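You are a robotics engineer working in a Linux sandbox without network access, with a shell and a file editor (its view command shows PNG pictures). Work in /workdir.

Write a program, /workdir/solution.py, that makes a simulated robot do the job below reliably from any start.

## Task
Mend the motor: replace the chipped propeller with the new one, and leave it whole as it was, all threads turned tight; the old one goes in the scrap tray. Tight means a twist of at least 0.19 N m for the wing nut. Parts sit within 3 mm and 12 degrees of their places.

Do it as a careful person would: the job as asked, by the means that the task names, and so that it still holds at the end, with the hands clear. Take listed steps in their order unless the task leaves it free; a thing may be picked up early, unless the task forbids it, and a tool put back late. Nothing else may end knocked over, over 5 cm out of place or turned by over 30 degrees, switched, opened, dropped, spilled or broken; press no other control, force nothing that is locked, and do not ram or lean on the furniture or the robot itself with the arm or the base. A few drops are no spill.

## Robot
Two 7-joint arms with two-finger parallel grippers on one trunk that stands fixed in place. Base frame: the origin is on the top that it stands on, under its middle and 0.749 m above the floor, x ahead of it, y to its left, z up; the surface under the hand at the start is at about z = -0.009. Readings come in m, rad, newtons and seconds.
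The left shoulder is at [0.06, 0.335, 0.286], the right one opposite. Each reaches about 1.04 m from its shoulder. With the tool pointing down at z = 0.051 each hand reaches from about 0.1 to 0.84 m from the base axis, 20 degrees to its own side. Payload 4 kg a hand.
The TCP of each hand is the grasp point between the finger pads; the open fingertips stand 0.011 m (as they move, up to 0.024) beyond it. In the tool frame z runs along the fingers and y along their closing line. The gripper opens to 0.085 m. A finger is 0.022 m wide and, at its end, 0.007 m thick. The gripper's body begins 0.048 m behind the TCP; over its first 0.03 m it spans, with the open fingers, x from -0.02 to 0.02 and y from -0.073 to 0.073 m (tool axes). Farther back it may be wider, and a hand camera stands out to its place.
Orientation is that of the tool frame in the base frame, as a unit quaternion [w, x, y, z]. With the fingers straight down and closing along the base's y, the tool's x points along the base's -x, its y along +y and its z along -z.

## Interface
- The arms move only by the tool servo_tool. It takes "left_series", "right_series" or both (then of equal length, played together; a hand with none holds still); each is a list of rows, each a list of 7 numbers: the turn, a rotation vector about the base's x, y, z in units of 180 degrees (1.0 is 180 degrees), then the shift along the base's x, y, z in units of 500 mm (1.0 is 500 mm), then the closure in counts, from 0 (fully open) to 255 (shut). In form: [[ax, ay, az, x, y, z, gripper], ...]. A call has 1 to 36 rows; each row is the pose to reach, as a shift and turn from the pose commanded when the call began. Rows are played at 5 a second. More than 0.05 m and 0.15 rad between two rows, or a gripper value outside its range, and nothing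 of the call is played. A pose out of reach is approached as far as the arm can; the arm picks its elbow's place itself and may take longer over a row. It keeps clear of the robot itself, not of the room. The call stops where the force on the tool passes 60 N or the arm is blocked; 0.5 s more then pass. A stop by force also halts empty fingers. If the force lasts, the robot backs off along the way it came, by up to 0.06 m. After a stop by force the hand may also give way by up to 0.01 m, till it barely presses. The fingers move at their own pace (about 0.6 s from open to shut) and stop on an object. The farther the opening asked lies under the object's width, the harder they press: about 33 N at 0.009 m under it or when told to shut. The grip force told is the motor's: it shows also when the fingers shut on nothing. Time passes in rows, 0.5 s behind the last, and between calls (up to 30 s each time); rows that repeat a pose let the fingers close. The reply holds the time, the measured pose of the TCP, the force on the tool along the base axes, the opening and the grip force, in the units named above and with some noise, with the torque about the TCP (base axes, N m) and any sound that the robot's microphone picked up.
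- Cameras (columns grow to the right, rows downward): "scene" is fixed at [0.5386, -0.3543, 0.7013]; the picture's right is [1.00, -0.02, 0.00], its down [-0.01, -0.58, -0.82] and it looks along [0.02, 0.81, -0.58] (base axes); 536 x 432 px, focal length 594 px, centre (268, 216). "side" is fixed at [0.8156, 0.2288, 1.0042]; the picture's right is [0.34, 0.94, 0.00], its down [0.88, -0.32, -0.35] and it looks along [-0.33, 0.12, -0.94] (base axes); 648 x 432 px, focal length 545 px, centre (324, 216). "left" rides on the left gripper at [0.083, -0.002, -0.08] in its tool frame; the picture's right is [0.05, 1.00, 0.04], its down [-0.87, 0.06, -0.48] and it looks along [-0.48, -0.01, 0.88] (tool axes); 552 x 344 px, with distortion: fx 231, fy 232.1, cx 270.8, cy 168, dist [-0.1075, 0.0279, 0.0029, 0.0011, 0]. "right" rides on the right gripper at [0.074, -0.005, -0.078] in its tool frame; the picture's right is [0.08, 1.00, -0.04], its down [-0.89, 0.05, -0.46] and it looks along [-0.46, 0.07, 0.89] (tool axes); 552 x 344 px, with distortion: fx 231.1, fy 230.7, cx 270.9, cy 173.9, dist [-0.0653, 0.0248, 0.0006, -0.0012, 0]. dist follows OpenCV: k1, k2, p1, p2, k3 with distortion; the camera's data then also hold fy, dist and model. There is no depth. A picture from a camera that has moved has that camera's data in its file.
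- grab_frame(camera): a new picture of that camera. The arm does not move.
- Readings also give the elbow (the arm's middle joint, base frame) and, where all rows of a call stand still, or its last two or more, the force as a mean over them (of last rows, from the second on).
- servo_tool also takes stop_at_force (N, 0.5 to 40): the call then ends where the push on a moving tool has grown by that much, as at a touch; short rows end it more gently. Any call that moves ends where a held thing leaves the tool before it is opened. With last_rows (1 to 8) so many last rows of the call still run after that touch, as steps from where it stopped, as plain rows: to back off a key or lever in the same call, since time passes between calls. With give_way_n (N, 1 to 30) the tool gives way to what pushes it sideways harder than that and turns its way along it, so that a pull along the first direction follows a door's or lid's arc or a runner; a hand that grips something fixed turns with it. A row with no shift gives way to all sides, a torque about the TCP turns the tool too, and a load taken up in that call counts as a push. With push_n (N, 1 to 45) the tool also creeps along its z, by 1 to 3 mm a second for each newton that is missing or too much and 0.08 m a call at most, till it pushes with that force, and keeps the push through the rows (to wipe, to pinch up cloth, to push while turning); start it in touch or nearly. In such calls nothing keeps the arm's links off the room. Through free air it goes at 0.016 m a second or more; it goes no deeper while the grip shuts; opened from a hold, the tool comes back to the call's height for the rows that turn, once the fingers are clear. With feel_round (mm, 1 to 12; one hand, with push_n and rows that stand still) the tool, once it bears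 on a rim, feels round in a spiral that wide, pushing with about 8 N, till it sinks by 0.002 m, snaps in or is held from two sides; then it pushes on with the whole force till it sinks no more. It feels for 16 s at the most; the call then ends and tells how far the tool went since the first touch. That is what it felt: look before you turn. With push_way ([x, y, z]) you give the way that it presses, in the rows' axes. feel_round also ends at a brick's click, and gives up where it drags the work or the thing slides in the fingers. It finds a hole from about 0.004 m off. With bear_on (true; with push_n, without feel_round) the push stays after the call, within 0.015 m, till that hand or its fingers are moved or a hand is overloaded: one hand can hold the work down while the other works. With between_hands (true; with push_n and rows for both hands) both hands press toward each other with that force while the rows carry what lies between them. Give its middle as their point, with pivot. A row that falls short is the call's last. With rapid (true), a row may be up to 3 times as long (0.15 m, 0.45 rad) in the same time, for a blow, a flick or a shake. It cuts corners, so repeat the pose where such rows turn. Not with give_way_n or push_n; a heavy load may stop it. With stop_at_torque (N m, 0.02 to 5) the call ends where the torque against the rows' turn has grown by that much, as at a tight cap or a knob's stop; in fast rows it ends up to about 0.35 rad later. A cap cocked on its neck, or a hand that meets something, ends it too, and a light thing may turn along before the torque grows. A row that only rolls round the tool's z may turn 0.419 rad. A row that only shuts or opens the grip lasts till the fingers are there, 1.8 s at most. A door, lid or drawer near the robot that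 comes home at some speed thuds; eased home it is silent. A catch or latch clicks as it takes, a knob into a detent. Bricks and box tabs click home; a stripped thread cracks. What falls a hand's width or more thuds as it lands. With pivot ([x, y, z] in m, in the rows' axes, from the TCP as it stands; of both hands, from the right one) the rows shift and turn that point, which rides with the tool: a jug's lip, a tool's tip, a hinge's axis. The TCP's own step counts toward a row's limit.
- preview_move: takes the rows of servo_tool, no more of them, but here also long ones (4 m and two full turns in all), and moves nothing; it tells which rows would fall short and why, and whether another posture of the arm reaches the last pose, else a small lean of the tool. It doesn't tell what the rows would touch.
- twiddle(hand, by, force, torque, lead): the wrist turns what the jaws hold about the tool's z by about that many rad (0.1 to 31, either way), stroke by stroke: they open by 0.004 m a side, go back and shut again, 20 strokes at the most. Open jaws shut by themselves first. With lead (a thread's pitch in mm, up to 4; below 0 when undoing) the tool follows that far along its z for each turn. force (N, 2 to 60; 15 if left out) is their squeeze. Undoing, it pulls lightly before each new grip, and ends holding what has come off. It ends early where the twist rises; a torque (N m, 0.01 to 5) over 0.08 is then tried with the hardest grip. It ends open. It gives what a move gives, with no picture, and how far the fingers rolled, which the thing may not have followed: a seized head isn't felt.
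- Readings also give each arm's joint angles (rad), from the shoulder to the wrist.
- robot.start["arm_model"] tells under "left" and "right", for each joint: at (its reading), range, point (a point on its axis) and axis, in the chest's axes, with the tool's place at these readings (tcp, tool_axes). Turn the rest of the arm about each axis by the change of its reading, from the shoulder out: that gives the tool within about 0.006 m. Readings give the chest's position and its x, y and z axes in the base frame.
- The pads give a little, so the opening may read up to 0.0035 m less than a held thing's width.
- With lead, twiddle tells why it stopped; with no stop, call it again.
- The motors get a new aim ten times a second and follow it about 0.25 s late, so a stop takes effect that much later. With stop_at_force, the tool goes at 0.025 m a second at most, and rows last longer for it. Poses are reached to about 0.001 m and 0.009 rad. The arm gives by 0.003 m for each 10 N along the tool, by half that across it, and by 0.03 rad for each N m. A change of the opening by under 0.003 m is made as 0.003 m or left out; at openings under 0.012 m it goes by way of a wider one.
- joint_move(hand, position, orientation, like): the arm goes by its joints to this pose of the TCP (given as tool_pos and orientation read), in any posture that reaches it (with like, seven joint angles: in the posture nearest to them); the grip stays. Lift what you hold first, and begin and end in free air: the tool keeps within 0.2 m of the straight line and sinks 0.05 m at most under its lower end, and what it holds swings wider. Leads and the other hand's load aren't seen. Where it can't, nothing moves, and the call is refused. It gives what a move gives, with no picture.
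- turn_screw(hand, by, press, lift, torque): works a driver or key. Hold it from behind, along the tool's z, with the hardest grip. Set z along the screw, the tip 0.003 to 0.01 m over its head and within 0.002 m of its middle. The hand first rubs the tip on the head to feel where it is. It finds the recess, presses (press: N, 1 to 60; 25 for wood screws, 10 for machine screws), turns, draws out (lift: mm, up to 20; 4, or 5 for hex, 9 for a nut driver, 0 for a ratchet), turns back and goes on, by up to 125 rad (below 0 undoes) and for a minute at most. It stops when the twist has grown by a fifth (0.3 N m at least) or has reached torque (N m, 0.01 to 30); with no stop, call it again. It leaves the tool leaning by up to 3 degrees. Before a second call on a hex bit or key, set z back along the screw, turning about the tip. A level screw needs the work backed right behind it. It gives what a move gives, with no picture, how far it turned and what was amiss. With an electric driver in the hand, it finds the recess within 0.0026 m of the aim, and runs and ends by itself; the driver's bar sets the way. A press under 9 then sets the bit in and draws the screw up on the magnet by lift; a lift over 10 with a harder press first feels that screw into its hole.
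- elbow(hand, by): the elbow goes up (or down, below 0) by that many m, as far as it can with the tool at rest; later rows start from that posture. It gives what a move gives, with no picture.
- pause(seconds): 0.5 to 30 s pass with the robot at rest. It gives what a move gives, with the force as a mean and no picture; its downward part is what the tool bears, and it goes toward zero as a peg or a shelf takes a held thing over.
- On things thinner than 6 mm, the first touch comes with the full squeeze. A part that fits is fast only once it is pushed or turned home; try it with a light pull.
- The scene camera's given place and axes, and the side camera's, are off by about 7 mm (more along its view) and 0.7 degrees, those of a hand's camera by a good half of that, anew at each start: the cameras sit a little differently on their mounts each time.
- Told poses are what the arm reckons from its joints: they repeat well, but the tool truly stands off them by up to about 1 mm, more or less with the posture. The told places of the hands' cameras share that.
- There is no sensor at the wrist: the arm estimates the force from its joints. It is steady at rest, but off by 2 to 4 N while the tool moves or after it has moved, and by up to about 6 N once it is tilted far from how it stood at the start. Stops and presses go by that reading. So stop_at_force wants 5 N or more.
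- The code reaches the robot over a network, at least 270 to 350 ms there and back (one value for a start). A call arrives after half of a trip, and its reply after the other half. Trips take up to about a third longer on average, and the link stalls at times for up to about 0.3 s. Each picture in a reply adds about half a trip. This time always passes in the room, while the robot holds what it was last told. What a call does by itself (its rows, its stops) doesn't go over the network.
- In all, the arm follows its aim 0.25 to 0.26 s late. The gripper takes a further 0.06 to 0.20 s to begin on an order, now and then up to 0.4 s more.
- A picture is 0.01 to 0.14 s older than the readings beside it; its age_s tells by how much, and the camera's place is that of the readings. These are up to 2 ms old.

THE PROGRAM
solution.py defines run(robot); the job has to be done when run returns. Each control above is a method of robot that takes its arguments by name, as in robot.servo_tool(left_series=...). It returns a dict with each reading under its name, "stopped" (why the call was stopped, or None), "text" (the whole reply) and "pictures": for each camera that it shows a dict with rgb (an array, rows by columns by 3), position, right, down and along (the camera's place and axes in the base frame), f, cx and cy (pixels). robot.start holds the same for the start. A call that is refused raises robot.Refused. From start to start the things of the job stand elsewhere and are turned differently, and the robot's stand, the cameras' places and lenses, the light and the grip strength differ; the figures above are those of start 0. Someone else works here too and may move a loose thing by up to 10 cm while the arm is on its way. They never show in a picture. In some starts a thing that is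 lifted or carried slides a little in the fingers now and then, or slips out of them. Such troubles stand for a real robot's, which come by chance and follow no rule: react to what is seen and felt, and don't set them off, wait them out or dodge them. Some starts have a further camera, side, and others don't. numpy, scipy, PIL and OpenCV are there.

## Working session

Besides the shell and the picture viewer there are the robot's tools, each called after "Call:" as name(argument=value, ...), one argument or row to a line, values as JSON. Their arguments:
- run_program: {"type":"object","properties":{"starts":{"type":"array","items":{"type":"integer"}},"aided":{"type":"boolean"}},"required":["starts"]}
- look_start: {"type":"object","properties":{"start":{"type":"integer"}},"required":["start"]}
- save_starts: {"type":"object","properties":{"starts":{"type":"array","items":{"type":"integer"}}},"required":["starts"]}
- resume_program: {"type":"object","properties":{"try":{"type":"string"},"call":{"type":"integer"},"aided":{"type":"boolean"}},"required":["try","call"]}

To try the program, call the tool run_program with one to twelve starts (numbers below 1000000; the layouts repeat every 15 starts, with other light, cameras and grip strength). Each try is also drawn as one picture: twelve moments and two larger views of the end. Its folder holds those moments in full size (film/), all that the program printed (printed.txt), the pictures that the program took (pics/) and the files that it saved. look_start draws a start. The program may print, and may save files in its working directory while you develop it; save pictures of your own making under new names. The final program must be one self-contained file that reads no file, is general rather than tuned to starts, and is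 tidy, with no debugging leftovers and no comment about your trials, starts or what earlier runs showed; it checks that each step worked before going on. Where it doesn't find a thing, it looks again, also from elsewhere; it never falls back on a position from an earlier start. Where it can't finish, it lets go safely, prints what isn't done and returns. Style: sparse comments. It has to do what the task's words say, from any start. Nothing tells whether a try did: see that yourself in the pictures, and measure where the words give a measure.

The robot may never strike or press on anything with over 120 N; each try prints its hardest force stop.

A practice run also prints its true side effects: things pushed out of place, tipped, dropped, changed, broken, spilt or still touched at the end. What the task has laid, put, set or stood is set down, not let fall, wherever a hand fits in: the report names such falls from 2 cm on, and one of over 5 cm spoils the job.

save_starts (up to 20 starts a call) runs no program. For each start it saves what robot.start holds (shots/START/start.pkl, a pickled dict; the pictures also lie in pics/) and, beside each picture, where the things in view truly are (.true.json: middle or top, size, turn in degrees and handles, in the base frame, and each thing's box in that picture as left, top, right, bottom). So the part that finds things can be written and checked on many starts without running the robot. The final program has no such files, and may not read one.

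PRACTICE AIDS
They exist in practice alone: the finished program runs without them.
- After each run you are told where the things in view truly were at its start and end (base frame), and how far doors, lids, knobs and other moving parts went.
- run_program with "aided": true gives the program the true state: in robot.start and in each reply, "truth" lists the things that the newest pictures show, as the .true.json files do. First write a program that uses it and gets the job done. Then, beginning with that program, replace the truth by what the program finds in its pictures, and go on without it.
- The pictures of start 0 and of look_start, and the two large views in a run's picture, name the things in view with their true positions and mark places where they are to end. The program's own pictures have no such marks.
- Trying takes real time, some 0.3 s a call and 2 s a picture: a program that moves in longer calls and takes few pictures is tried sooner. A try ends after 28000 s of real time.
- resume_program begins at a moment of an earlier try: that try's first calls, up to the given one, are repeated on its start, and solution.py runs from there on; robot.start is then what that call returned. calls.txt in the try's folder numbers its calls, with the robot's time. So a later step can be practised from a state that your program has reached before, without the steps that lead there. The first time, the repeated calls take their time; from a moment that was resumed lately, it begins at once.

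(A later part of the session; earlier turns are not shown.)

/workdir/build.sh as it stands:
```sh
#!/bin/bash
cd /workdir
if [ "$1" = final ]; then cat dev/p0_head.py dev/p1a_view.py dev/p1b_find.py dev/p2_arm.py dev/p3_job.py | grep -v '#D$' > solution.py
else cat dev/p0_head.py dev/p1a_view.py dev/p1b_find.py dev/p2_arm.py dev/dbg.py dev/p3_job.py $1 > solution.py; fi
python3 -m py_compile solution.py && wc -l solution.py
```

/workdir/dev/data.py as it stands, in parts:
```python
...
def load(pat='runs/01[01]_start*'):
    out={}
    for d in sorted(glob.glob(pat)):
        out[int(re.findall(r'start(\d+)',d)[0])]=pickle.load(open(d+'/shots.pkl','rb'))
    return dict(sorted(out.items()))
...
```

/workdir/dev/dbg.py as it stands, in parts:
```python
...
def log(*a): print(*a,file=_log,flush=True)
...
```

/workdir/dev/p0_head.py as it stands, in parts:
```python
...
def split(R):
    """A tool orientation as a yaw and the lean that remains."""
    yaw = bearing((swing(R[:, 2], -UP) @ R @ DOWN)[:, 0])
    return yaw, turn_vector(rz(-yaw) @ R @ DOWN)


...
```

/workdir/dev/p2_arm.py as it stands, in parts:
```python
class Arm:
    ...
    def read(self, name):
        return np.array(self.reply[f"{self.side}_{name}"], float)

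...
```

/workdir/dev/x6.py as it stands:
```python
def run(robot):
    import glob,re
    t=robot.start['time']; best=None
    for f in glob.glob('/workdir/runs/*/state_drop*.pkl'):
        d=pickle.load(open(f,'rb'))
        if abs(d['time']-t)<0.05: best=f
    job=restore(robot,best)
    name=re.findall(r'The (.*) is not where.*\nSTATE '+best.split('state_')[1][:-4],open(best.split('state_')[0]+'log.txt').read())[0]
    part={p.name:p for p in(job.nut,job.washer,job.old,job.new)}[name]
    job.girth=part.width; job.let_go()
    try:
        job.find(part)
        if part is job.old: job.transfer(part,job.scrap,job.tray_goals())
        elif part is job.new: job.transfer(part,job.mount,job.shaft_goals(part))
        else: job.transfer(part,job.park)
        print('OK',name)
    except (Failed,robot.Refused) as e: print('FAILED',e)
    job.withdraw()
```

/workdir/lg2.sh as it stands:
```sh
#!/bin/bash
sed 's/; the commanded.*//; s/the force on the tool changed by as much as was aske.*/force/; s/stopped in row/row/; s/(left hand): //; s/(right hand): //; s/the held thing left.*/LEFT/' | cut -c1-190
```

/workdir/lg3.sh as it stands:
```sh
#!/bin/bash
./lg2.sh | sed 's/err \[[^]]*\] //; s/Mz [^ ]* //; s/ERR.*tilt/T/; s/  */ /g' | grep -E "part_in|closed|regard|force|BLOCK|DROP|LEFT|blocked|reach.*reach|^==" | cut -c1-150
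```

Call:
resume_program(
  try="037_start314",
  call=181,
  aided=true,
)

```text
start 314: the program crashed; ended at 381 s after 0 calls; force stops 0; side effects: tp old was dropped, not set down; picture: runs/040_start314/film.png
truly, at the start (base frame, m): new propeller middle [0.305, 0.239, 0.01], turned 150.0 degrees; zinc anode washer middle [0.523, 0.398, 0.101], turned 44.0 degrees; wing nut middle [0.523, 0.398, 0.117], turned 44.0 degrees; chipped propeller middle [0.523, 0.398, 0.08], turned 44.0 degrees; scrap tray top [0.664, 0.549, -0.004], turned 52.0 degrees; leaflet middle [0.288, 0.587, 0.125], turned 35.0 degrees; scrap tray middle [0.664, 0.549, 0.004], turned 52.0 degrees
truly, at the end (base frame, m): new propeller middle [0.305, 0.239, 0.01], turned 150.0 degrees; zinc anode washer middle [0.614, 0.264, -0.003], turned -9.0 degrees; wing nut middle [0.524, 0.238, 0.003], turned 90.0 degrees; chipped propeller middle [0.691, 0.561, 0.014], turned -38.0 degrees; scrap tray top [0.664, 0.549, -0.004], turned 52.0 degrees; scrap tray middle [0.664, 0.549, 0.004], turned 52.0 degrees; leaflet middle [0.288, 0.587, 0.125], turned 35.0 degrees
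Traceback (most recent call last):
  File "solution.py", line 1458, in run
    name=re.findall(r'The (.*) is not where.*\nSTATE '+best.split('state_')[1][:-4],open(best.split('state_')[0]+'log.txt').read())[0]
         ~~~~~~~~~~~~~~~~~~~~~~~~~~~~~~~~~~~~~~~~~~~~~~~~~~~~~~~~~~~~~~~~~~~~~~~~~~~~~~~~~~~~~~~~~~~~~~~~~~~~~~~~~~~~~~~~~~~~~~~~~~^^^
IndexError: list index out of range
```

Call:
resume_program(
  try="037_start315",
  call=109,
  aided=true,
)

```text
start 315: the program crashed; ended at 225 s after 0 calls; force stops 0; side effects: none; picture: runs/041_start315/film.png
truly, at the start (base frame, m): new propeller middle [0.381, 0.322, 0.008], turned -70.0 degrees; zinc anode washer middle [0.505, 0.412, 0.099], turned 46.0 degrees; wing nut middle [0.505, 0.412, 0.114], turned 46.0 degrees; chipped propeller middle [0.505, 0.412, 0.078], turned 46.0 degrees; scrap tray top [0.649, 0.559, -0.006], turned 54.0 degrees; leaflet middle [0.399, 0.677, 0.123], turned 47.0 degrees
truly, at the end (base frame, m): new propeller middle [0.381, 0.322, 0.008], turned -70.0 degrees; zinc anode washer middle [0.505, 0.412, 0.099], turned 46.0 degrees; wing nut middle [0.626, 0.248, 0.001], turned -118.0 degrees; chipped propeller middle [0.505, 0.412, 0.078], turned 46.0 degrees; scrap tray top [0.649, 0.559, -0.006], turned 54.0 degrees; scrap tray middle [0.649, 0.559, 0.002], turned 54.0 degrees; leaflet middle [0.399, 0.677, 0.123], turned 47.0 degrees
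Traceback (most recent call last):
  File "solution.py", line 1458, in run
    name=re.findall(r'The (.*) is not where.*\nSTATE '+best.split('state_')[1][:-4],open(best.split('state_')[0]+'log.txt').read())[0]
         ~~~~~~~~~~~~~~~~~~~~~~~~~~~~~~~~~~~~~~~~~~~~~~~~~~~~~~~~~~~~~~~~~~~~~~~~~~~~~~~~~~~~~~~~~~~~~~~~~~~~~~~~~~~~~~~~~~~~~~~~~~^^^
IndexError: list index out of range
```

```bash
cd /workdir && python3 - <<'EOF'
t=open('dev/x6.py').read().split('\n')
t=[("    name=re.findall(r'== take (.*)',open(best.split('state_')[0]+'log.txt').read().split('STATE '+best.split('state_')[1][:-4])[0])[-1]" if l.startswith('    name=') else l) for l in t]
open('dev/x6.py','w').write('\n'.join(t))
EOF
./build.sh dev/x6.py
```

```text
1468 solution.py
```

Call:
resume_program(
  try="037_start326",
  call=103,
  aided=true,
)

```text
start 326: the program ran to its end; ended at 365 s after 65 calls; force stops 0; side effects: none; picture: runs/042_start326/film.png
truly, at the start (base frame, m): new propeller middle [0.158, -0.123, 0.015], turned 176.0 degrees; zinc anode washer middle [0.23, -0.372, 0.107], turned -84.0 degrees; wing nut middle [0.23, -0.372, 0.122], turned -84.0 degrees; chipped propeller middle [0.23, -0.372, 0.085], turned -84.0 degrees; scrap tray top [0.275, -0.565, 0.002], turned -93.0 degrees; leaflet middle [0.516, -0.246, 0.131], turned -80.0 degrees; scrap tray middle [0.275, -0.565, 0.009], turned -93.0 degrees; yellow plug middle [0.367, 0.099, 0.006], turned -104.0 degrees
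truly, at the end (base frame, m): new propeller middle [0.158, -0.123, 0.015], turned 176.0 degrees; zinc anode washer middle [0.23, -0.373, 0.107], turned -74.0 degrees; wing nut middle [0.267, -0.323, 0.021], turned -125.0 degrees; chipped propeller middle [0.23, -0.373, 0.085], turned -79.0 degrees; scrap tray top [0.275, -0.565, 0.002], turned -93.0 degrees; leaflet middle [0.516, -0.246, 0.131], turned -80.0 degrees; scrap tray middle [0.275, -0.565, 0.009], turned -93.0 degrees
FAILED the wing nut could not be picked up
```

Call:
resume_program(
  try="037_start313",
  call=191,
  aided=true,
)

```text
start 313: the program ran to its end; ended at 469 s after 39 calls; force stops 0; side effects: none; picture: runs/043_start313/film.png
truly, at the start (base frame, m): new propeller middle [0.35, 0.271, 0.008], turned -32.0 degrees; zinc anode washer middle [0.512, 0.374, 0.1], turned 45.0 degrees; wing nut middle [0.512, 0.374, 0.115], turned 45.0 degrees; chipped propeller middle [0.512, 0.374, 0.078], turned 45.0 degrees; scrap tray top [0.64, 0.497, -0.005], turned 52.0 degrees; leaflet middle [0.309, 0.563, 0.124], turned 50.0 degrees; scrap tray middle [0.64, 0.497, 0.002], turned 52.0 degrees; yellow plug middle [0.091, 0.188, -0.001], turned 27.0 degrees
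truly, at the end (base frame, m): new propeller middle [0.35, 0.271, 0.008], turned -32.0 degrees; zinc anode washer middle [0.657, 0.311, -0.004], turned -179.0 degrees; wing nut middle [0.512, 0.214, 0.002], turned -90.0 degrees; chipped propeller middle [0.512, 0.374, 0.078], turned 45.0 degrees; scrap tray top [0.64, 0.497, -0.005], turned 52.0 degrees; scrap tray middle [0.64, 0.497, 0.002], turned 52.0 degrees
OK washer
```

Call:
resume_program(
  try="037_start314",
  call=181,
  aided=true,
)

```text
start 314: the program ran to its end; ended at 468 s after 42 calls; force stops 0; side effects: tp old was dropped, not set down; picture: runs/044_start314/film.png
truly, at the start (base frame, m): new propeller middle [0.305, 0.239, 0.01], turned 150.0 degrees; zinc anode washer middle [0.523, 0.398, 0.101], turned 44.0 degrees; wing nut middle [0.523, 0.398, 0.117], turned 44.0 degrees; chipped propeller middle [0.523, 0.398, 0.08], turned 44.0 degrees; scrap tray top [0.664, 0.549, -0.004], turned 52.0 degrees; leaflet middle [0.288, 0.587, 0.125], turned 35.0 degrees; scrap tray middle [0.664, 0.549, 0.004], turned 52.0 degrees
truly, at the end (base frame, m): new propeller middle [0.305, 0.239, 0.01], turned 150.0 degrees; zinc anode washer middle [0.614, 0.264, -0.003], turned -9.0 degrees; wing nut middle [0.524, 0.238, 0.003], turned 90.0 degrees; chipped propeller middle [0.656, 0.533, 0.014], turned -37.0 degrees; scrap tray top [0.659, 0.536, -0.004], turned 53.0 degrees; scrap tray middle [0.659, 0.536, 0.004], turned 53.0 degrees; leaflet middle [0.288, 0.587, 0.125], turned 35.0 degrees
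OK chipped propeller
```

Call:
resume_program(
  try="037_start315",
  call=109,
  aided=true,
)

```text
start 315: the program ran to its end; ended at 386 s after 86 calls; force stops 0; side effects: none; picture: runs/045_start315/film.png
truly, at the start (base frame, m): new propeller middle [0.381, 0.322, 0.008], turned -70.0 degrees; zinc anode washer middle [0.505, 0.412, 0.099], turned 46.0 degrees; wing nut middle [0.505, 0.412, 0.114], turned 46.0 degrees; chipped propeller middle [0.505, 0.412, 0.078], turned 46.0 degrees; scrap tray top [0.649, 0.559, -0.006], turned 54.0 degrees; leaflet middle [0.399, 0.677, 0.123], turned 47.0 degrees
truly, at the end (base frame, m): new propeller middle [0.381, 0.322, 0.008], turned -70.0 degrees; zinc anode washer middle [0.505, 0.412, 0.099], turned 46.0 degrees; wing nut middle [0.638, 0.241, 0.001], turned -95.0 degrees; chipped propeller middle [0.505, 0.412, 0.078], turned 46.0 degrees; scrap tray top [0.649, 0.559, -0.006], turned 54.0 degrees; scrap tray middle [0.649, 0.559, 0.002], turned 54.0 degrees
FAILED the wing nut could not be picked up
```

```bash
cd /workdir && cat runs/042_start326/log.txt | ./lg2.sh | sed 's/err \[[^]]*\] //; s/Mz [^ ]* //; s/F \[[^]]*\] //; s/  */ /g' | grep -v "^ go" | cut -c1-150
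```

```text
motor yaw -84.21829188750458
part_in wing nut #2 [ 0.2661 -0.3234 0.021 ] yaw 55.9 tilt 0.0 score 0.70 ERR [-0.9 -0.4 -0. ] yaw 0.9 tilt 0
part_in wing nut #2 [ 0.2661 -0.3239 0.021 ] yaw 48.5 tilt 180.0 score 0.62 ERR [-0.9 -0.9 -0. ] yaw -6.5 tilt 0
STATE park_wing nut t=265.5 [-0.405 -0.134 -0.374 2.285 -0.059 0.979 -2. ]
== take wing nut
again wing nut #3 [ 0.2662 -0.3238 0.021 ] yaw 55.5 tilt 0.0 score 0.76 ERR [-0.8 -0.8 -0. ] yaw 0.5 tilt 0
 reach t=274.3 p [ 0.2722 -0.3143 0.0917] yaw -124.3 roll 0.90 lean [-0. -8.9] open 0.0336 
again wing nut #4 [ 0.266 -0.3237 0.021 ] yaw 54.2 tilt 0.0 score 0.78 ERR [-1. -0.7 -0. ] yaw -0.8 tilt 0
 reach t=277.3 p [ 0.2695 -0.3186 0.0607] yaw -125.3 roll 0.90 lean [-0.3 -9. ] open 0.0336 row 8 force
 BLOCKED at 37.8
again wing nut #5 [ 0.2662 -0.3235 0.021 ] yaw 54.9 tilt 0.0 score 0.78 ERR [-0.8 -0.5 -0. ] yaw -0.1 tilt 0
again wing nut #6 [ 0.2662 -0.3236 0.021 ] yaw 54.9 tilt 0.0 score 0.67 ERR [-0.8 -0.6 -0. ] yaw -0.1 tilt 0
 reach t=288.6 p [ 0.2767 -0.3296 0.0916] yaw 145.0 roll -0.61 lean [ 0.5 -9. ] open 0.0568 
again wing nut #7 [ 0.2661 -0.3231 0.021 ] yaw 55.8 tilt 0.0 score 0.72 ERR [-0.9 -0.1 -0. ] yaw 0.8 tilt 0
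 reach t=290.4 p [ 0.2787 -0.3276 0.0872] yaw 145.2 roll -0.61 lean [ 0.4 -8.5] open 0.0564 row 3 force
 BLOCKED at 67.7
again wing nut #8 [ 0.2663 -0.3233 0.021 ] yaw 55.4 tilt 0.0 score 0.71 ERR [-0.7 -0.3 -0. ] yaw 0.4 tilt 0
again wing nut #9 [ 0.2667 -0.3235 0.021 ] yaw 54.3 tilt 0.0 score 0.78 ERR [-0.3 -0.5 -0. ] yaw -0.7 tilt 0
 reach t=300.9 p [ 0.2766 -0.3135 0.0917] yaw -125.9 roll 0.87 lean [-0.3 -9.1] open 0.0332 
again wing nut #10 [ 0.2661 -0.3236 0.021 ] yaw 54.9 tilt 0.0 score 0.80 ERR [-0.9 -0.6 -0. ] yaw -0.1 tilt 0
 reach t=304.2 p [ 0.2725 -0.3176 0.0585] yaw -125.3 roll 0.90 lean [-0.7 -9.2] open 0.0332 row 10 force
 BLOCKED at 35.4
again wing nut #11 [ 0.2661 -0.3238 0.021 ] yaw 55.0 tilt 0.0 score 0.79 ERR [-0.9 -0.8 -0. ] yaw -0.0 tilt 0
again wing nut #12 [ 0.266 -0.3235 0.021 ] yaw 55.9 tilt 0.0 score 0.63 ERR [-1. -0.5 -0. ] yaw 0.9 tilt 0
 reach t=315.0 p [ 0.2806 -0.3291 0.0923] yaw 146.1 roll -0.60 lean [ 0.9 -8.6] open 0.056 
again wing nut #13 [ 0.2662 -0.3231 0.021 ] yaw 54.7 tilt 0.0 score 0.75 ERR [-0.8 -0.1 -0. ] yaw -0.3 tilt 0
 reach t=316.9 p [ 0.2805 -0.3289 0.088 ] yaw 146.3 roll -0.59 lean [ 0.8 -8.5] open 0.056 row 3 force
 BLOCKED at 68.2
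again wing nut #14 [ 0.2663 -0.3235 0.021 ] yaw 55.2 tilt 0.0 score 0.70 ERR [-0.7 -0.5 -0. ] yaw 0.2 tilt 0
again wing nut #15 [ 0.2663 -0.3236 0.021 ] yaw 55.2 tilt 0.0 score 0.75 ERR [-0.7 -0.6 -0. ] yaw 0.2 tilt 0
 reach t=327.4 p [ 0.278 -0.3105 0.0918] yaw -125.5 roll 0.88 lean [ -0.1 -12.2] open 0.0332 
again wing nut #16 [ 0.266 -0.3238 0.021 ] yaw 54.8 tilt 0.0 score 0.77 ERR [-1. -0.8 -0. ] yaw -0.2 tilt 0
 reach t=330.8 p [ 0.2744 -0.3165 0.0559] yaw -125.6 roll 0.89 lean [ -0.3 -12.4] open 0.0336 row 10 force
 BLOCKED at 32.6
again wing nut #17 [ 0.2661 -0.3237 0.021 ] yaw 54.5 tilt 0.0 score 0.80 ERR [-0.9 -0.7 -0. ] yaw -0.5 tilt 0
again wing nut #18 [ 0.2662 -0.3238 0.021 ] yaw 56.1 tilt 0.0 score 0.69 ERR [-0.8 -0.8 -0. ] yaw 1.1 tilt 0
 reach t=341.7 p [ 0.2809 -0.3291 0.0918] yaw 146.1 roll -0.59 lean [ 0.2 -8.7] open 0.056 
again wing nut #19 [ 0.2662 -0.3229 0.021 ] yaw 54.9 tilt 0.0 score 0.74 ERR [-0.8 0.1 -0. ] yaw -0.1 tilt 0
 reach t=343.8 p [ 0.2806 -0.3284 0.0834] yaw 146.2 roll -0.59 lean [ 0.4 -8.9] open 0.0564 row 4 force
 BLOCKED at 63.9
again wing nut #20 [ 0.2662 -0.3237 0.021 ] yaw 55.1 tilt 0.0 score 0.69 ERR [-0.8 -0.7 -0. ] yaw 0.1 tilt 0
again wing nut #21 [ 0.2662 -0.3235 0.021 ] yaw 54.6 tilt 0.0 score 0.77 ERR [-0.8 -0.5 -0. ] yaw -0.4 tilt 0
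 reach t=354.5 p [ 0.2777 -0.31 0.0909] yaw -125.7 roll 0.87 lean [ -0.2 -11.9] open 0.0332 
again wing nut #22 [ 0.2659 -0.3235 0.021 ] yaw 55.0 tilt 0.0 score 0.75 ERR [-1.1 -0.5 -0. ] yaw 0.0 tilt 0
 reach t=357.8 p [ 0.2746 -0.3167 0.0558] yaw -125.7 roll 0.89 lean [ -0.4 -11.9] open 0.0332 row 10 force
 BLOCKED at 32.5
```

```bash
cd /workdir && ls runs/030_start115 runs/044_start314; cat > lg4.sh <<'EOF'
#!/bin/bash
./lg2.sh | sed 's/err \[[^]]*\] //; s/Mz [^ ]* //; s/F \[[^]]*\] //; s/  */ /g' | cut -c1-150
EOF
chmod +x lg4.sh; cat runs/044_start314/log.txt | ./lg4.sh; cat runs/045_start315/log.txt | ./lg4.sh | head -60
```

```text
runs/030_start115:
calls.txt
film
film.png
log.txt
meta.pkl
pics
printed.txt
solution.py
state_drop641.pkl
state_scrap_chipped_propeller.pkl

runs/044_start314:
calls.txt
film
film.png
log.txt
meta.pkl
pics
printed.txt
solution.py
state_scrap_chipped_propeller.pkl
motor yaw 44.43993969969983
part_in chipped propeller #2 [0.6904 0.5621 0.0138] yaw 141.6 tilt 0.0 score 0.63 ERR [-0.6 1.1 -0.2] yaw -0.4 tilt 0
part_in chipped propeller #2 [0. 0. 0.0103] yaw 0.0 tilt 0.0 score 0.00 ERR [-691. -561. -3.7] yaw 38.0 tilt 0
STATE scrap_chipped propeller t=403.7 [-0.154 1.082 0.958 0.524 -0.817 1.724 -1.838]
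== take chipped propeller
 go t=409.4 p [0.6908 0.5627 0.1754] yaw 156.5 roll -0.76 lean [-0.1 -0.1] open 0.076 
again chipped propeller #3 [0.6901 0.562 0.0138] yaw 141.7 tilt 0.0 score 0.63 ERR [-0.9 1. -0.2] yaw -0.3 tilt 0
 reach t=412.1 p [0.6902 0.5625 0.0796] yaw 156.5 roll -0.76 lean [-0.1 -0.1] open 0.076 
again chipped propeller #4 [0.6898 0.562 0.0138] yaw 141.6 tilt 0.0 score 0.56 ERR [-1.2 1. -0.2] yaw -0.4 tilt 0
 reach t=416.1 p [0.6912 0.5641 0.0284] yaw 156.6 roll -0.76 lean [-0.4 -0.1] open 0.0768 
again chipped propeller #5 [0.6896 0.5621 0.0138] yaw 141.6 tilt 0.0 score 0.47 ERR [-1.4 1.1 -0.2] yaw -0.4 tilt 0
 closed t=422.3 p [0.6935 0.5618 0.035 ] yaw 156.7 roll -0.76 lean [-2. 0.8] open 0.0508 
 go t=424.1 p [0.6904 0.5595 0.0824] yaw 156.7 roll -0.76 lean [-0.1 -0.1] open 0.0508 
== put chipped propeller
 go t=426.1 p [0.6909 0.5592 0.1672] yaw 156.7 roll -0.76 lean [-0.1 -0.1] open 0.0508 
 go t=427.9 p [0.6605 0.5464 0.1674] yaw 157.2 roll -0.74 lean [-0.1 -0. ] open 0.0508 
tray scrap tray #6 [0.6629 0.5497 0.0043] yaw 51.3 tilt 0.0 score 0.05 ERR [ 3.9 13.7 0.3] yaw -1.7 tilt 0
tray_in scrap tray #9 [0.6585 0.5364 0.0043] yaw 53.2 tilt 0.0 score 0.74 ERR [-0.5 0.4 0.3] yaw 0.2 tilt 0
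 go t=452.3 p [0.6564 0.5339 0.1677] yaw 158.2 roll -0.71 lean [0. 0.] open 0.0508 
tray scrap tray #10 [0.6571 0.5376 0.0043] yaw 53.3 tilt 0.0 score 0.57 ERR [-1.9 1.6 0.3] yaw 0.3 tilt 0
 go t=455.2 p [0.6559 0.5336 0.0519] yaw 158.2 roll -0.71 lean [ 0. -0.1] open 0.0508 
regard chipped propeller #11 [0.6552 0.5339 0.0327] yaw 144.3 tilt 3.6 score 0.57 ERR [0.2 0.9 1.7] yaw 0.3 tilt 4
 shift [-0.7 -0. 8.2] turn [-3.5 -0.5 -1.1] TIPPED
 go t=457.1 p [0.6562 0.5321 0.0552] yaw 157.3 roll -0.73 lean [-3.3 0.4] open 0.0508 
 go t=460.4 p [0.6564 0.5324 0.0345] yaw 157.2 roll -0.73 lean [-3.5 0.4] open 0.0508 row 12 force
 go t=464.2 p [0.6558 0.5329 0.1752] yaw 157.3 roll -0.73 lean [-3.4 0.5] open 0.068 
again chipped propeller #12 [0.6555 0.5341 0.0138] yaw 143.1 tilt 0.0 score 0.61 ERR [-0.5 1.1 -0.2] yaw 0.1 tilt 0
motor yaw 45.92883437382594
part_in wing nut #2 [ 0.6265 0.2471 -0.0011] yaw 72.2 tilt 19.1 score 0.51 ERR [ 0.5 -0.9 -2.1] yaw 10.2 tilt 90
part_in wing nut #2 [0.625 0.2482 0.0009] yaw 61.7 tilt 89.4 score 0.76 ERR [-1. 0.2 -0.1] yaw -0.3 tilt 90
STATE park_wing nut t=250.7 [ 0.236 0.693 0.182 1.169 -0.119 1.286 2.058]
== take wing nut
 go t=255.4 p [0.5787 0.2723 0.1726] yaw 151.8 roll -0.38 lean [ 0.3 24.4] open 0.0665 
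again wing nut #3 [0.6242 0.2479 0.0009] yaw 62.2 tilt 89.0 score 0.84 ERR [-1.8 -0.1 -0.1] yaw 0.2 tilt 90
 reach t=258.3 p [0.5962 0.2583 0.0655] yaw 151.9 roll -0.36 lean [-2.8 24.8] open 0.0665 
again wing nut #4 [0.6245 0.2479 0.0003] yaw 61.7 tilt 91.3 score 0.83 ERR [-1.5 -0.1 -0.7] yaw -0.3 tilt 90
 reach t=262.2 p [0.6187 0.2499 0.0148] yaw 150.7 roll -0.37 lean [-1.9 22.8] open 0.0665 
again wing nut #5 [0.6244 0.2482 0.0001] yaw 61.0 tilt 89.2 score 0.83 ERR [-1.6 0.2 -0.9] yaw -1.0 tilt 90
 closed t=268.1 p [0.6209 0.251 0.0234] yaw 150.6 roll -0.37 lean [-4.1 25.3] open 0.0204 
 BLOCKED at 9.6
 go t=271.8 p [0.6017 0.2596 0.0741] yaw 150.6 roll -0.39 lean [-3.9 24.8] open 0.0668 
again wing nut #6 [ 0.6262 0.2441 -0.0022] yaw 59.7 tilt 92.1 score 0.43 ERR [ 1.2 5.1 -3.2] yaw -2.3 tilt 90
 go t=274.9 p [0.602 0.2601 0.1729] yaw 150.6 roll -0.39 lean [-3.9 24.8] open 0.0668 
 go t=277.6 p [0.6608 0.2222 0.1729] yaw 147.3 roll -0.39 lean [ 0.2 -17.1] open 0.0449 
again wing nut #7 [ 0.6261 0.2449 -0.0017] yaw 80.9 tilt 102.7 score 0.45 ERR [ 1.1 5.9 -2.7] yaw 18.9 tilt 90
 reach t=280.0 p [0.6616 0.2282 0.1244] yaw 152.3 roll -0.32 lean [ 1.1 -21.9] open 0.0449 ['left hand out of reach, approached as far as the a
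 BLOCKED at 109.0
 go t=281.1 p [0.6613 0.228 0.1268] yaw 152.3 roll -0.32 lean [ 1.1 -21.9] open 0.0449 ['left hand out of reach, approached as far as the arm c
again wing nut #8 [ 0.6269 0.2446 -0.0013] yaw 91.0 tilt 109.4 score 0.39 ERR [ 1.9 5.6 -2.3] yaw 29.0 tilt 90
 go t=283.2 p [0.6609 0.2277 0.1376] yaw 152.2 roll -0.32 lean [ 1.1 -21.7] open 0.0449 ['left hand out of reach, approached as far as the arm c
 go t=286.5 p [0.556 0.27 0.1733] yaw 160.8 roll -0.22 lean [-0.2 31.9] open 0.0449 
again wing nut #9 [ 0.6296 0.2477 -0.0008] yaw 86.9 tilt 109.1 score 0.40 ERR [ 4.6 8.7 -1.8] yaw 24.9 tilt 90
 reach t=289.4 p [0.5902 0.2725 0.0741] yaw 156.8 roll -0.30 lean [ 5.1 31.9] open 0.0449 
again wing nut #10 [0.6304 0.2469 0.0027] yaw 88.1 tilt 100.8 score 0.36 ERR [5.4 7.9 1.7] yaw 26.1 tilt 90
 reach t=293.3 p [0.6147 0.2641 0.0265] yaw 164.1 roll -0.16 lean [22.1 37.7] open 0.0449 
again wing nut #11 [0.6302 0.247 0.005 ] yaw 72.3 tilt 96.7 score 0.35 ERR [5.2 8. 4. ] yaw 10.3 tilt 90
again wing nut #12 [0.6302 0.2468 0.0046] yaw 72.9 tilt 96.7 score 0.37 ERR [5.2 7.8 3.6] yaw 10.9 tilt 90
 go t=297.3 p [0.6143 0.2635 0.1734] yaw 164.0 roll -0.16 lean [22. 37.7] open 0.0449 
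 go t=300.7 p [0.6606 0.2272 0.1733] yaw 147.9 roll -0.39 lean [ -0.1 -15.7] open 0.0337 
again wing nut #13 [0.63 0.243 0.0058] yaw 83.8 tilt 105.4 score 0.54 ERR [5. 4. 4.8] yaw 21.8 tilt 90
 reach t=303.9 p [0.6503 0.212 0.0751] yaw 154.2 roll -0.25 lean [-14.4 -24.3] open 0.0337 
again wing nut #14 [0.6316 0.2411 0.0052] yaw 99.2 tilt 109.2 score 0.31 ERR [6.6 2.1 4.2] yaw 37.2 tilt 90
again wing nut #15 [0.6326 0.2403 0.006 ] yaw 99.8 tilt 110.0 score 0.31 ERR [7.6 1.3 5. ] yaw 37.8 tilt 90
 go t=307.1 p [0.6506 0.2124 0.1732] yaw 154.2 roll -0.25 lean [-14.4 -24.3] open 0.0337 
part_in wing nut #18 [0.6243 0.2409 0.008 ] yaw 55.2 tilt 17.4 score 0.37 ERR [-0.7 1.9 7. ] yaw -6.8 tilt 90
part_in wing nut #18 [0.6243 0.2391 0.0005] yaw 62.1 tilt 90.0 score 0.84 ERR [-0.7 0.1 -0.5] yaw 0.1 tilt 90
 go t=337.0 p [0.5746 0.265 0.1736] yaw 152.3 roll -0.36 lean [ 0.1 23.9] open 0.0544 
again wing nut #19 [0.6238 0.2389 0.0003] yaw 62.3 tilt 90.7 score 0.82 ERR [-1.2 -0.1 -0.7] yaw 0.3 tilt 90
 reach t=340.1 p [0.5937 0.2536 0.0763] yaw 151.9 roll -0.35 lean [-0.9 23.3] open 0.0544 
again wing nut #20 [0.6238 0.2386 0.0008] yaw 61.7 tilt 90.1 score 0.84 ERR [-1.2 -0.4 -0.2] yaw -0.3 tilt 90
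 reach t=343.9 p [0.6135 0.2436 0.0264] yaw 151.9 roll -0.34 lean [-0.4 23.6] open 0.0544 
again wing nut #21 [0.6239 0.2385 0.0005] yaw 61.4 tilt 90.3 score 0.83 ERR [-1.1 -0.5 -0.5] yaw -0.6 tilt 90
 closed t=347.2 p [0.614 0.2433 0.0263] yaw 151.0 roll -0.35 lean [-1.4 23.8] open 0.0316 
 BLOCKED at 12.0
 go t=350.6 p [0.5941 0.2538 0.077 ] yaw 151.0 roll -0.36 lean [-1.5 23.8] open 0.0544 
again wing nut #22 [ 0.6275 0.243 -0. ] yaw 59.2 tilt 91.2 score 0.83 ERR [-1.5 0. -1. ] yaw 0.2 tilt 90
 go t=353.5 p [0.5942 0.2542 0.1739] yaw 151.1 roll -0.36 lean [-1.5 23.8] open 0.0544 
 go t=355.2 p [0.5869 0.2678 0.1733] yaw 148.7 roll -0.43 lean [-0.1 20. ] open 0.0544 
again wing nut #23 [ 0.6273 0.2431 -0.0004] yaw 59.7 tilt 91.5 score 0.83 ERR [-1.7 0.1 -1.4] yaw 0.7 tilt 90
 reach t=358.0 p [0.6025 0.2571 0.0793] yaw 149.1 roll -0.41 lean [-0.5 19.6] open 0.0544 
again wing nut #24 [0.6277 0.243 0.0006] yaw 59.2 tilt 91.2 score 0.80 ERR [-1.3 -0. -0.4] yaw 0.2 tilt 90
 reach t=361.8 p [0.6193 0.249 0.0282] yaw 149.3 roll -0.40 lean [ 1. 19.9] open 0.0544 
again wing nut #25 [0.6276 0.2429 0.0005] yaw 58.5 tilt 89.6 score 0.85 ERR [-1.4 -0.1 -0.5] yaw -0.5 tilt 90
 closed t=367.7 p [0.6206 0.2488 0.0346] yaw 148.6 roll -0.40 lean [-0.8 21.9] open 0.0 
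 BLOCKED at 20.8
 go t=371.6 p [0.6055 0.2605 0.0869] yaw 148.6 roll -0.42 lean [-0.6 21.4] open 0.0544 
again wing nut #26 [ 0.6341 0.2419 -0.0016] yaw 79.5 tilt 78.8 score 0.40 ERR [-3.9 0.9 -2.6] yaw -5.5 tilt 90
```

```bash
cd /workdir && cat > sc.py <<'EOF'
import re,glob,numpy as np,collections,sys
D=collections.defaultdict(list)
for f in sorted(glob.glob('runs/02[3-9]_*/log.txt')+glob.glob('runs/0[3-9]?_*/log.txt')):
    for m in re.finditer(r'^(again|regard|nut|mounted) (.*?) #(\d+).* tilt ([\d.]+) score ([\d.]+) ERR \[([^\]]*)\] yaw ([-\d.]+) tilt (\d+)',open(f).read(),re.M):
        e=np.array(m.group(6).split(),float); name=m.group(2).split()[-1]
        dt=abs(float(m.group(4))-float(m.group(8)))
        if name=='washer': dt=min(dt,abs(180-float(m.group(4))-float(m.group(8))))
        ok=np.linalg.norm(e[:2])<3.5 and abs(e[2])<5 and (name=='washer' or abs(float(m.group(7)))<7) and dt<10
        D[m.group(1),name,ok].append((float(m.group(5)),f[5:-8]+'#'+m.group(3)))
for k in sorted(D):
    a=sorted(D[k],reverse=not k[2]); print(k,len(a),' '.join('%.2f'%s for s,_ in a[:14]),'|',[n for _,n in a[:3]])
EOF
python3 sc.py
```

```text
('again', 'nut', False) 34 0.81 0.78 0.77 0.72 0.71 0.71 0.70 0.70 0.67 0.66 0.65 0.65 0.63 0.61 | ['029_start119#35', '037_start326#35', '037_start326#24']
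('again', 'nut', True) 365 0.43 0.47 0.50 0.55 0.60 0.60 0.60 0.63 0.63 0.63 0.64 0.64 0.64 0.64 | ['037_start326#33', '027_start221#64', '035_start116#19']
('again', 'propeller', np.False_) 17 0.32 0.32 0.32 0.32 0.32 0.32 0.32 0.32 0.32 0.31 0.31 0.31 0.31 0.08 | ['037_start314#72', '037_start314#67', '037_start314#66']
('again', 'propeller', True) 258 0.39 0.47 0.48 0.48 0.49 0.49 0.49 0.49 0.49 0.50 0.53 0.54 0.56 0.56 | ['023_start105#31', '044_start314#5', '023_start104#43']
('again', 'washer', np.False_) 14 0.55 0.49 0.43 0.41 0.41 0.40 0.40 0.35 0.33 0.31 0.29 0.21 0.18 0.13 | ['029_start117#83', '029_start117#84', '029_start117#110']
('again', 'washer', True) 246 0.54 0.56 0.56 0.57 0.57 0.58 0.58 0.59 0.60 0.60 0.60 0.61 0.61 0.61 | ['023_start104#49', '027_start111#36', '036_start309#35']
('mounted', 'propeller', True) 35 0.44 0.46 0.55 0.56 0.58 0.58 0.59 0.60 0.60 0.60 0.60 0.61 0.61 0.61 | ['027_start111#32', '023_start105#33', '027_start113#30']
('mounted', 'washer', True) 35 0.55 0.55 0.55 0.56 0.56 0.57 0.57 0.58 0.58 0.59 0.59 0.60 0.60 0.61 | ['023_start106#37', '027_start113#37', '036_start310#39']
('nut', 'nut', np.False_) 4 0.81 0.49 0.48 0.41 | ['023_start111#19', '023_start111#18', '023_start111#17']
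('nut', 'nut', True) 990 0.62 0.62 0.64 0.65 0.68 0.68 0.69 0.69 0.70 0.70 0.70 0.70 0.70 0.71 | ['036_start301#54', '036_start301#57', '036_start301#56']
('regard', 'nut', True) 95 0.68 0.74 0.75 0.75 0.76 0.78 0.79 0.80 0.80 0.81 0.81 0.82 0.82 0.82 | ['035_start116#13', '036_start305#66', '035_start116#18']
('regard', 'propeller', True) 73 0.47 0.51 0.52 0.53 0.55 0.57 0.57 0.58 0.58 0.58 0.58 0.59 0.60 0.60 | ['023_start103#27', '030_start115#41', '036_start307#27']
('regard', 'washer', False) 2 0.91 0.57 | ['043_start313#9', '043_start313#7']
('regard', 'washer', True) 74 0.54 0.56 0.57 0.60 0.60 0.61 0.61 0.61 0.63 0.63 0.63 0.64 0.65 0.65 | ['023_start104#36', '036_start301#36', '036_start305#38']
```

```bash
cd /workdir && grep -E "t=(262.2|268.1|271.8|361.8|367.7|371.6)" runs/045_start315/log.txt | cut -c1-260; grep -E " (26[2-8]|36[1-7])\.[0-9] s" runs/045_start315/calls.txt;  grep -E "t=(416.1|422.3|424.1|426.1)" runs/044_start314/log.txt | cut -c1-260; grep -E " (41[6-9]|42[0-2])\.[0-9] s" runs/044_start314/calls.txt
```

```text
   reach t=262.2 p [0.6187 0.2499 0.0148] err [-0.2 -0.6 -0.3] yaw 150.7 roll -0.37 lean [-1.9 22.8] F [-0.9  2.8 -1. ] Mz -0.2 open 0.0665  
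   closed t=268.1 p [0.6209 0.251  0.0234] err [2.9 0.4 8.8] yaw 150.6 roll -0.37 lean [-4.1 25.3] F [ 0.8  1.9 13.2] Mz -0.27 open 0.0204  
   go t=271.8 p [0.6017 0.2596 0.0741] err [-0.1 -0.2  0.3] yaw 150.6 roll -0.39 lean [-3.9 24.8] F [-0.3  0.9  1.2] Mz -0.17 open 0.0668  
   reach t=361.8 p [0.6193 0.249  0.0282] err [-0.1  0.2 -0.5] yaw 149.3 roll -0.40 lean [ 1.  19.9] F [ 0.  -0.4 -1.3] Mz 0.01 open 0.0544  
   closed t=367.7 p [0.6206 0.2488 0.0346] err [2.4 0.4 6.3] yaw 148.6 roll -0.40 lean [-0.8 21.9] F [0.6 0.4 8.8] Mz -0.17 open 0.0  
   go t=371.6 p [0.6055 0.2605 0.0869] err [0.  0.8 0.7] yaw 148.6 roll -0.42 lean [-0.6 21.4] F [0.1 1.1 0.4] Mz -0.28 open 0.0544  
124 262.2 s servo_tool
125 262.6 s grab_frame
126 264.0 s servo_tool
127 265.3 s servo_tool
128 266.5 s servo_tool
129 268.1 s servo_tool
179 361.8 s servo_tool
180 362.1 s grab_frame
181 363.5 s servo_tool
182 364.8 s servo_tool
183 366.0 s servo_tool
184 367.7 s servo_tool
   reach t=416.1 p [0.6912 0.5641 0.0284] err [1.4 2.1 3.6] yaw 156.6 roll -0.76 lean [-0.4 -0.1] F [0.  1.3 7.7] Mz -0.04 open 0.0768  
   closed t=422.3 p [0.6935 0.5618 0.035 ] err [ 3.9 -0.3 10.2] yaw 156.7 roll -0.76 lean [-2.   0.8] F [ 0.9 -0.6 20.2] Mz -0.02 open 0.0508  
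   go t=424.1 p [0.6904 0.5595 0.0824] err [-3.1 -2.3 -7.6] yaw 156.7 roll -0.76 lean [-0.1 -0.1] F [-0.6 -0.4 -0.9] Mz 0.07 open 0.0508  
   go t=426.1 p [0.6909 0.5592 0.1672] err [-2.6 -2.6 -8.1] yaw 156.7 roll -0.76 lean [-0.1 -0.1] F [-0.6 -0.1 -0.6] Mz -0.05 open 0.0508  
196 416.1 s servo_tool
197 416.4 s grab_frame
198 417.9 s servo_tool
199 419.1 s servo_tool
200 420.4 s servo_tool
201 422.3 s servo_tool
```

```bash
cd /workdir && cat > side.py <<'EOF'
import re,glob,pickle,sys
for f in sorted(glob.glob('runs/02[89]_*/log.txt')+glob.glob('runs/0[3-9]?_*/log.txt')):
    if int(f[5:8])<int(sys.argv[1]): continue
    a=None
    for l in open(f):
        m=re.match(r'again (.*?) #(\d+) \[([^\]]*)\].* tilt ([\d.]+) score ([\d.]+).* tilt (\d+)',l)
        if m: a=m
        c=re.match(r'\s+closed t=.*p \[([^\]]*)\] err \[([^\]]*)\].*lean (\[[^\]]*\]) F (\[[^\]]*\]).*open ([\d.]+)',l)
        if c and a and 20<int(a.group(6))<175:
            b=pickle.load(open(f[:-7]+'meta.pkl','rb'))[-1]['bench']
            print(f[5:-8],a.group(1),'#'+a.group(2),'tilt',a.group(4),a.group(6),'z %.1f'%(1e3*(float(c.group(1).split()[2])-b)),'ez',c.group(2).split()[2],'lean',c.group(3),'Fz',c.group(4).strip('[] ').split()[2],'open',c.group(5))
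        if c: a=None
EOF
python3 side.py 28
```

```text
029_start115 wing nut #25 tilt 89.8 90 z 25.6 ez 0.6 lean [  1.4 -29.8] Fz 0.1 open 0.0432
029_start119 wing nut #25 tilt 90.1 90 z 33.4 ez 6.8 lean [  0.8 -17.6] Fz 14.8 open 0.0316
029_start119 wing nut #31 tilt 90.1 90 z 26.5 ez 0.4 lean [  1.2 -20.9] Fz 0.3 open 0.0437
029_start119 wing nut #37 tilt 90.1 90 z 26.9 ez 0.3 lean [13.4  0.2] Fz -0.2 open 0.0443
029_start119 wing nut #43 tilt 90.1 90 z 33.3 ez 6.6 lean [2.8 0.3] Fz 12.3 open 0.0316
029_start119 wing nut #49 tilt 90.1 90 z 32.4 ez 5.6 lean [0.2 0.2] Fz 8.7 open 0.0313
029_start119 wing nut #55 tilt 90.2 90 z 32.7 ez 6. lean [0.1 0.6] Fz 9.1 open 0.0313
029_start119 wing nut #61 tilt 90.0 90 z 32.2 ez 5.4 lean [0.7 0.1] Fz 10.3 open 0.0316
029_start119 wing nut #67 tilt 90.2 90 z 32.7 ez 5.9 lean [ 0.3 -5.4] Fz 11.2 open 0.0316
029_start119 wing nut #73 tilt 90.2 90 z 32.0 ez 5.2 lean [ 0.4 -5.4] Fz 7.4 open 0.0316
030_start115 chipped propeller #39 tilt 165.5 166 z 36.4 ez -0.5 lean [-14.1  -3.8] Fz 1.2 open 0.0513
031_start116 wing nut #19 tilt 89.6 90 z 25.6 ez 0.4 lean [  0.1 -25.9] Fz 7. open 0.0433
033_start119 wing nut #5 tilt 90.2 90 z 25.3 ez 0.2 lean [  1.2 -17.9] Fz 0.4 open 0.0437
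033_start119 wing nut #13 tilt 89.4 90 z 25.7 ez 0.4 lean [  0.6 -26.3] Fz 0.5 open 0.0431
037_start313 wing nut #25 tilt 143.4 143 z 25.6 ez 0.5 lean [-0.2 29.2] Fz 1.7 open 0.044
037_start313 wing nut #33 tilt 87.2 90 z 21.7 ez 6. lean [-0.  52.7] Fz 29.6 open 0.0433
045_start315 wing nut #5 tilt 89.2 90 z 32.5 ez 8.8 lean [-4.1 25.3] Fz 13.2 open 0.0204
045_start315 wing nut #21 tilt 90.3 90 z 35.4 ez 0.4 lean [-1.4 23.8] Fz -0.5 open 0.0316
045_start315 wing nut #25 tilt 89.6 90 z 43.7 ez 6.3 lean [-0.8 21.9] Fz 8.8 open 0.0
```

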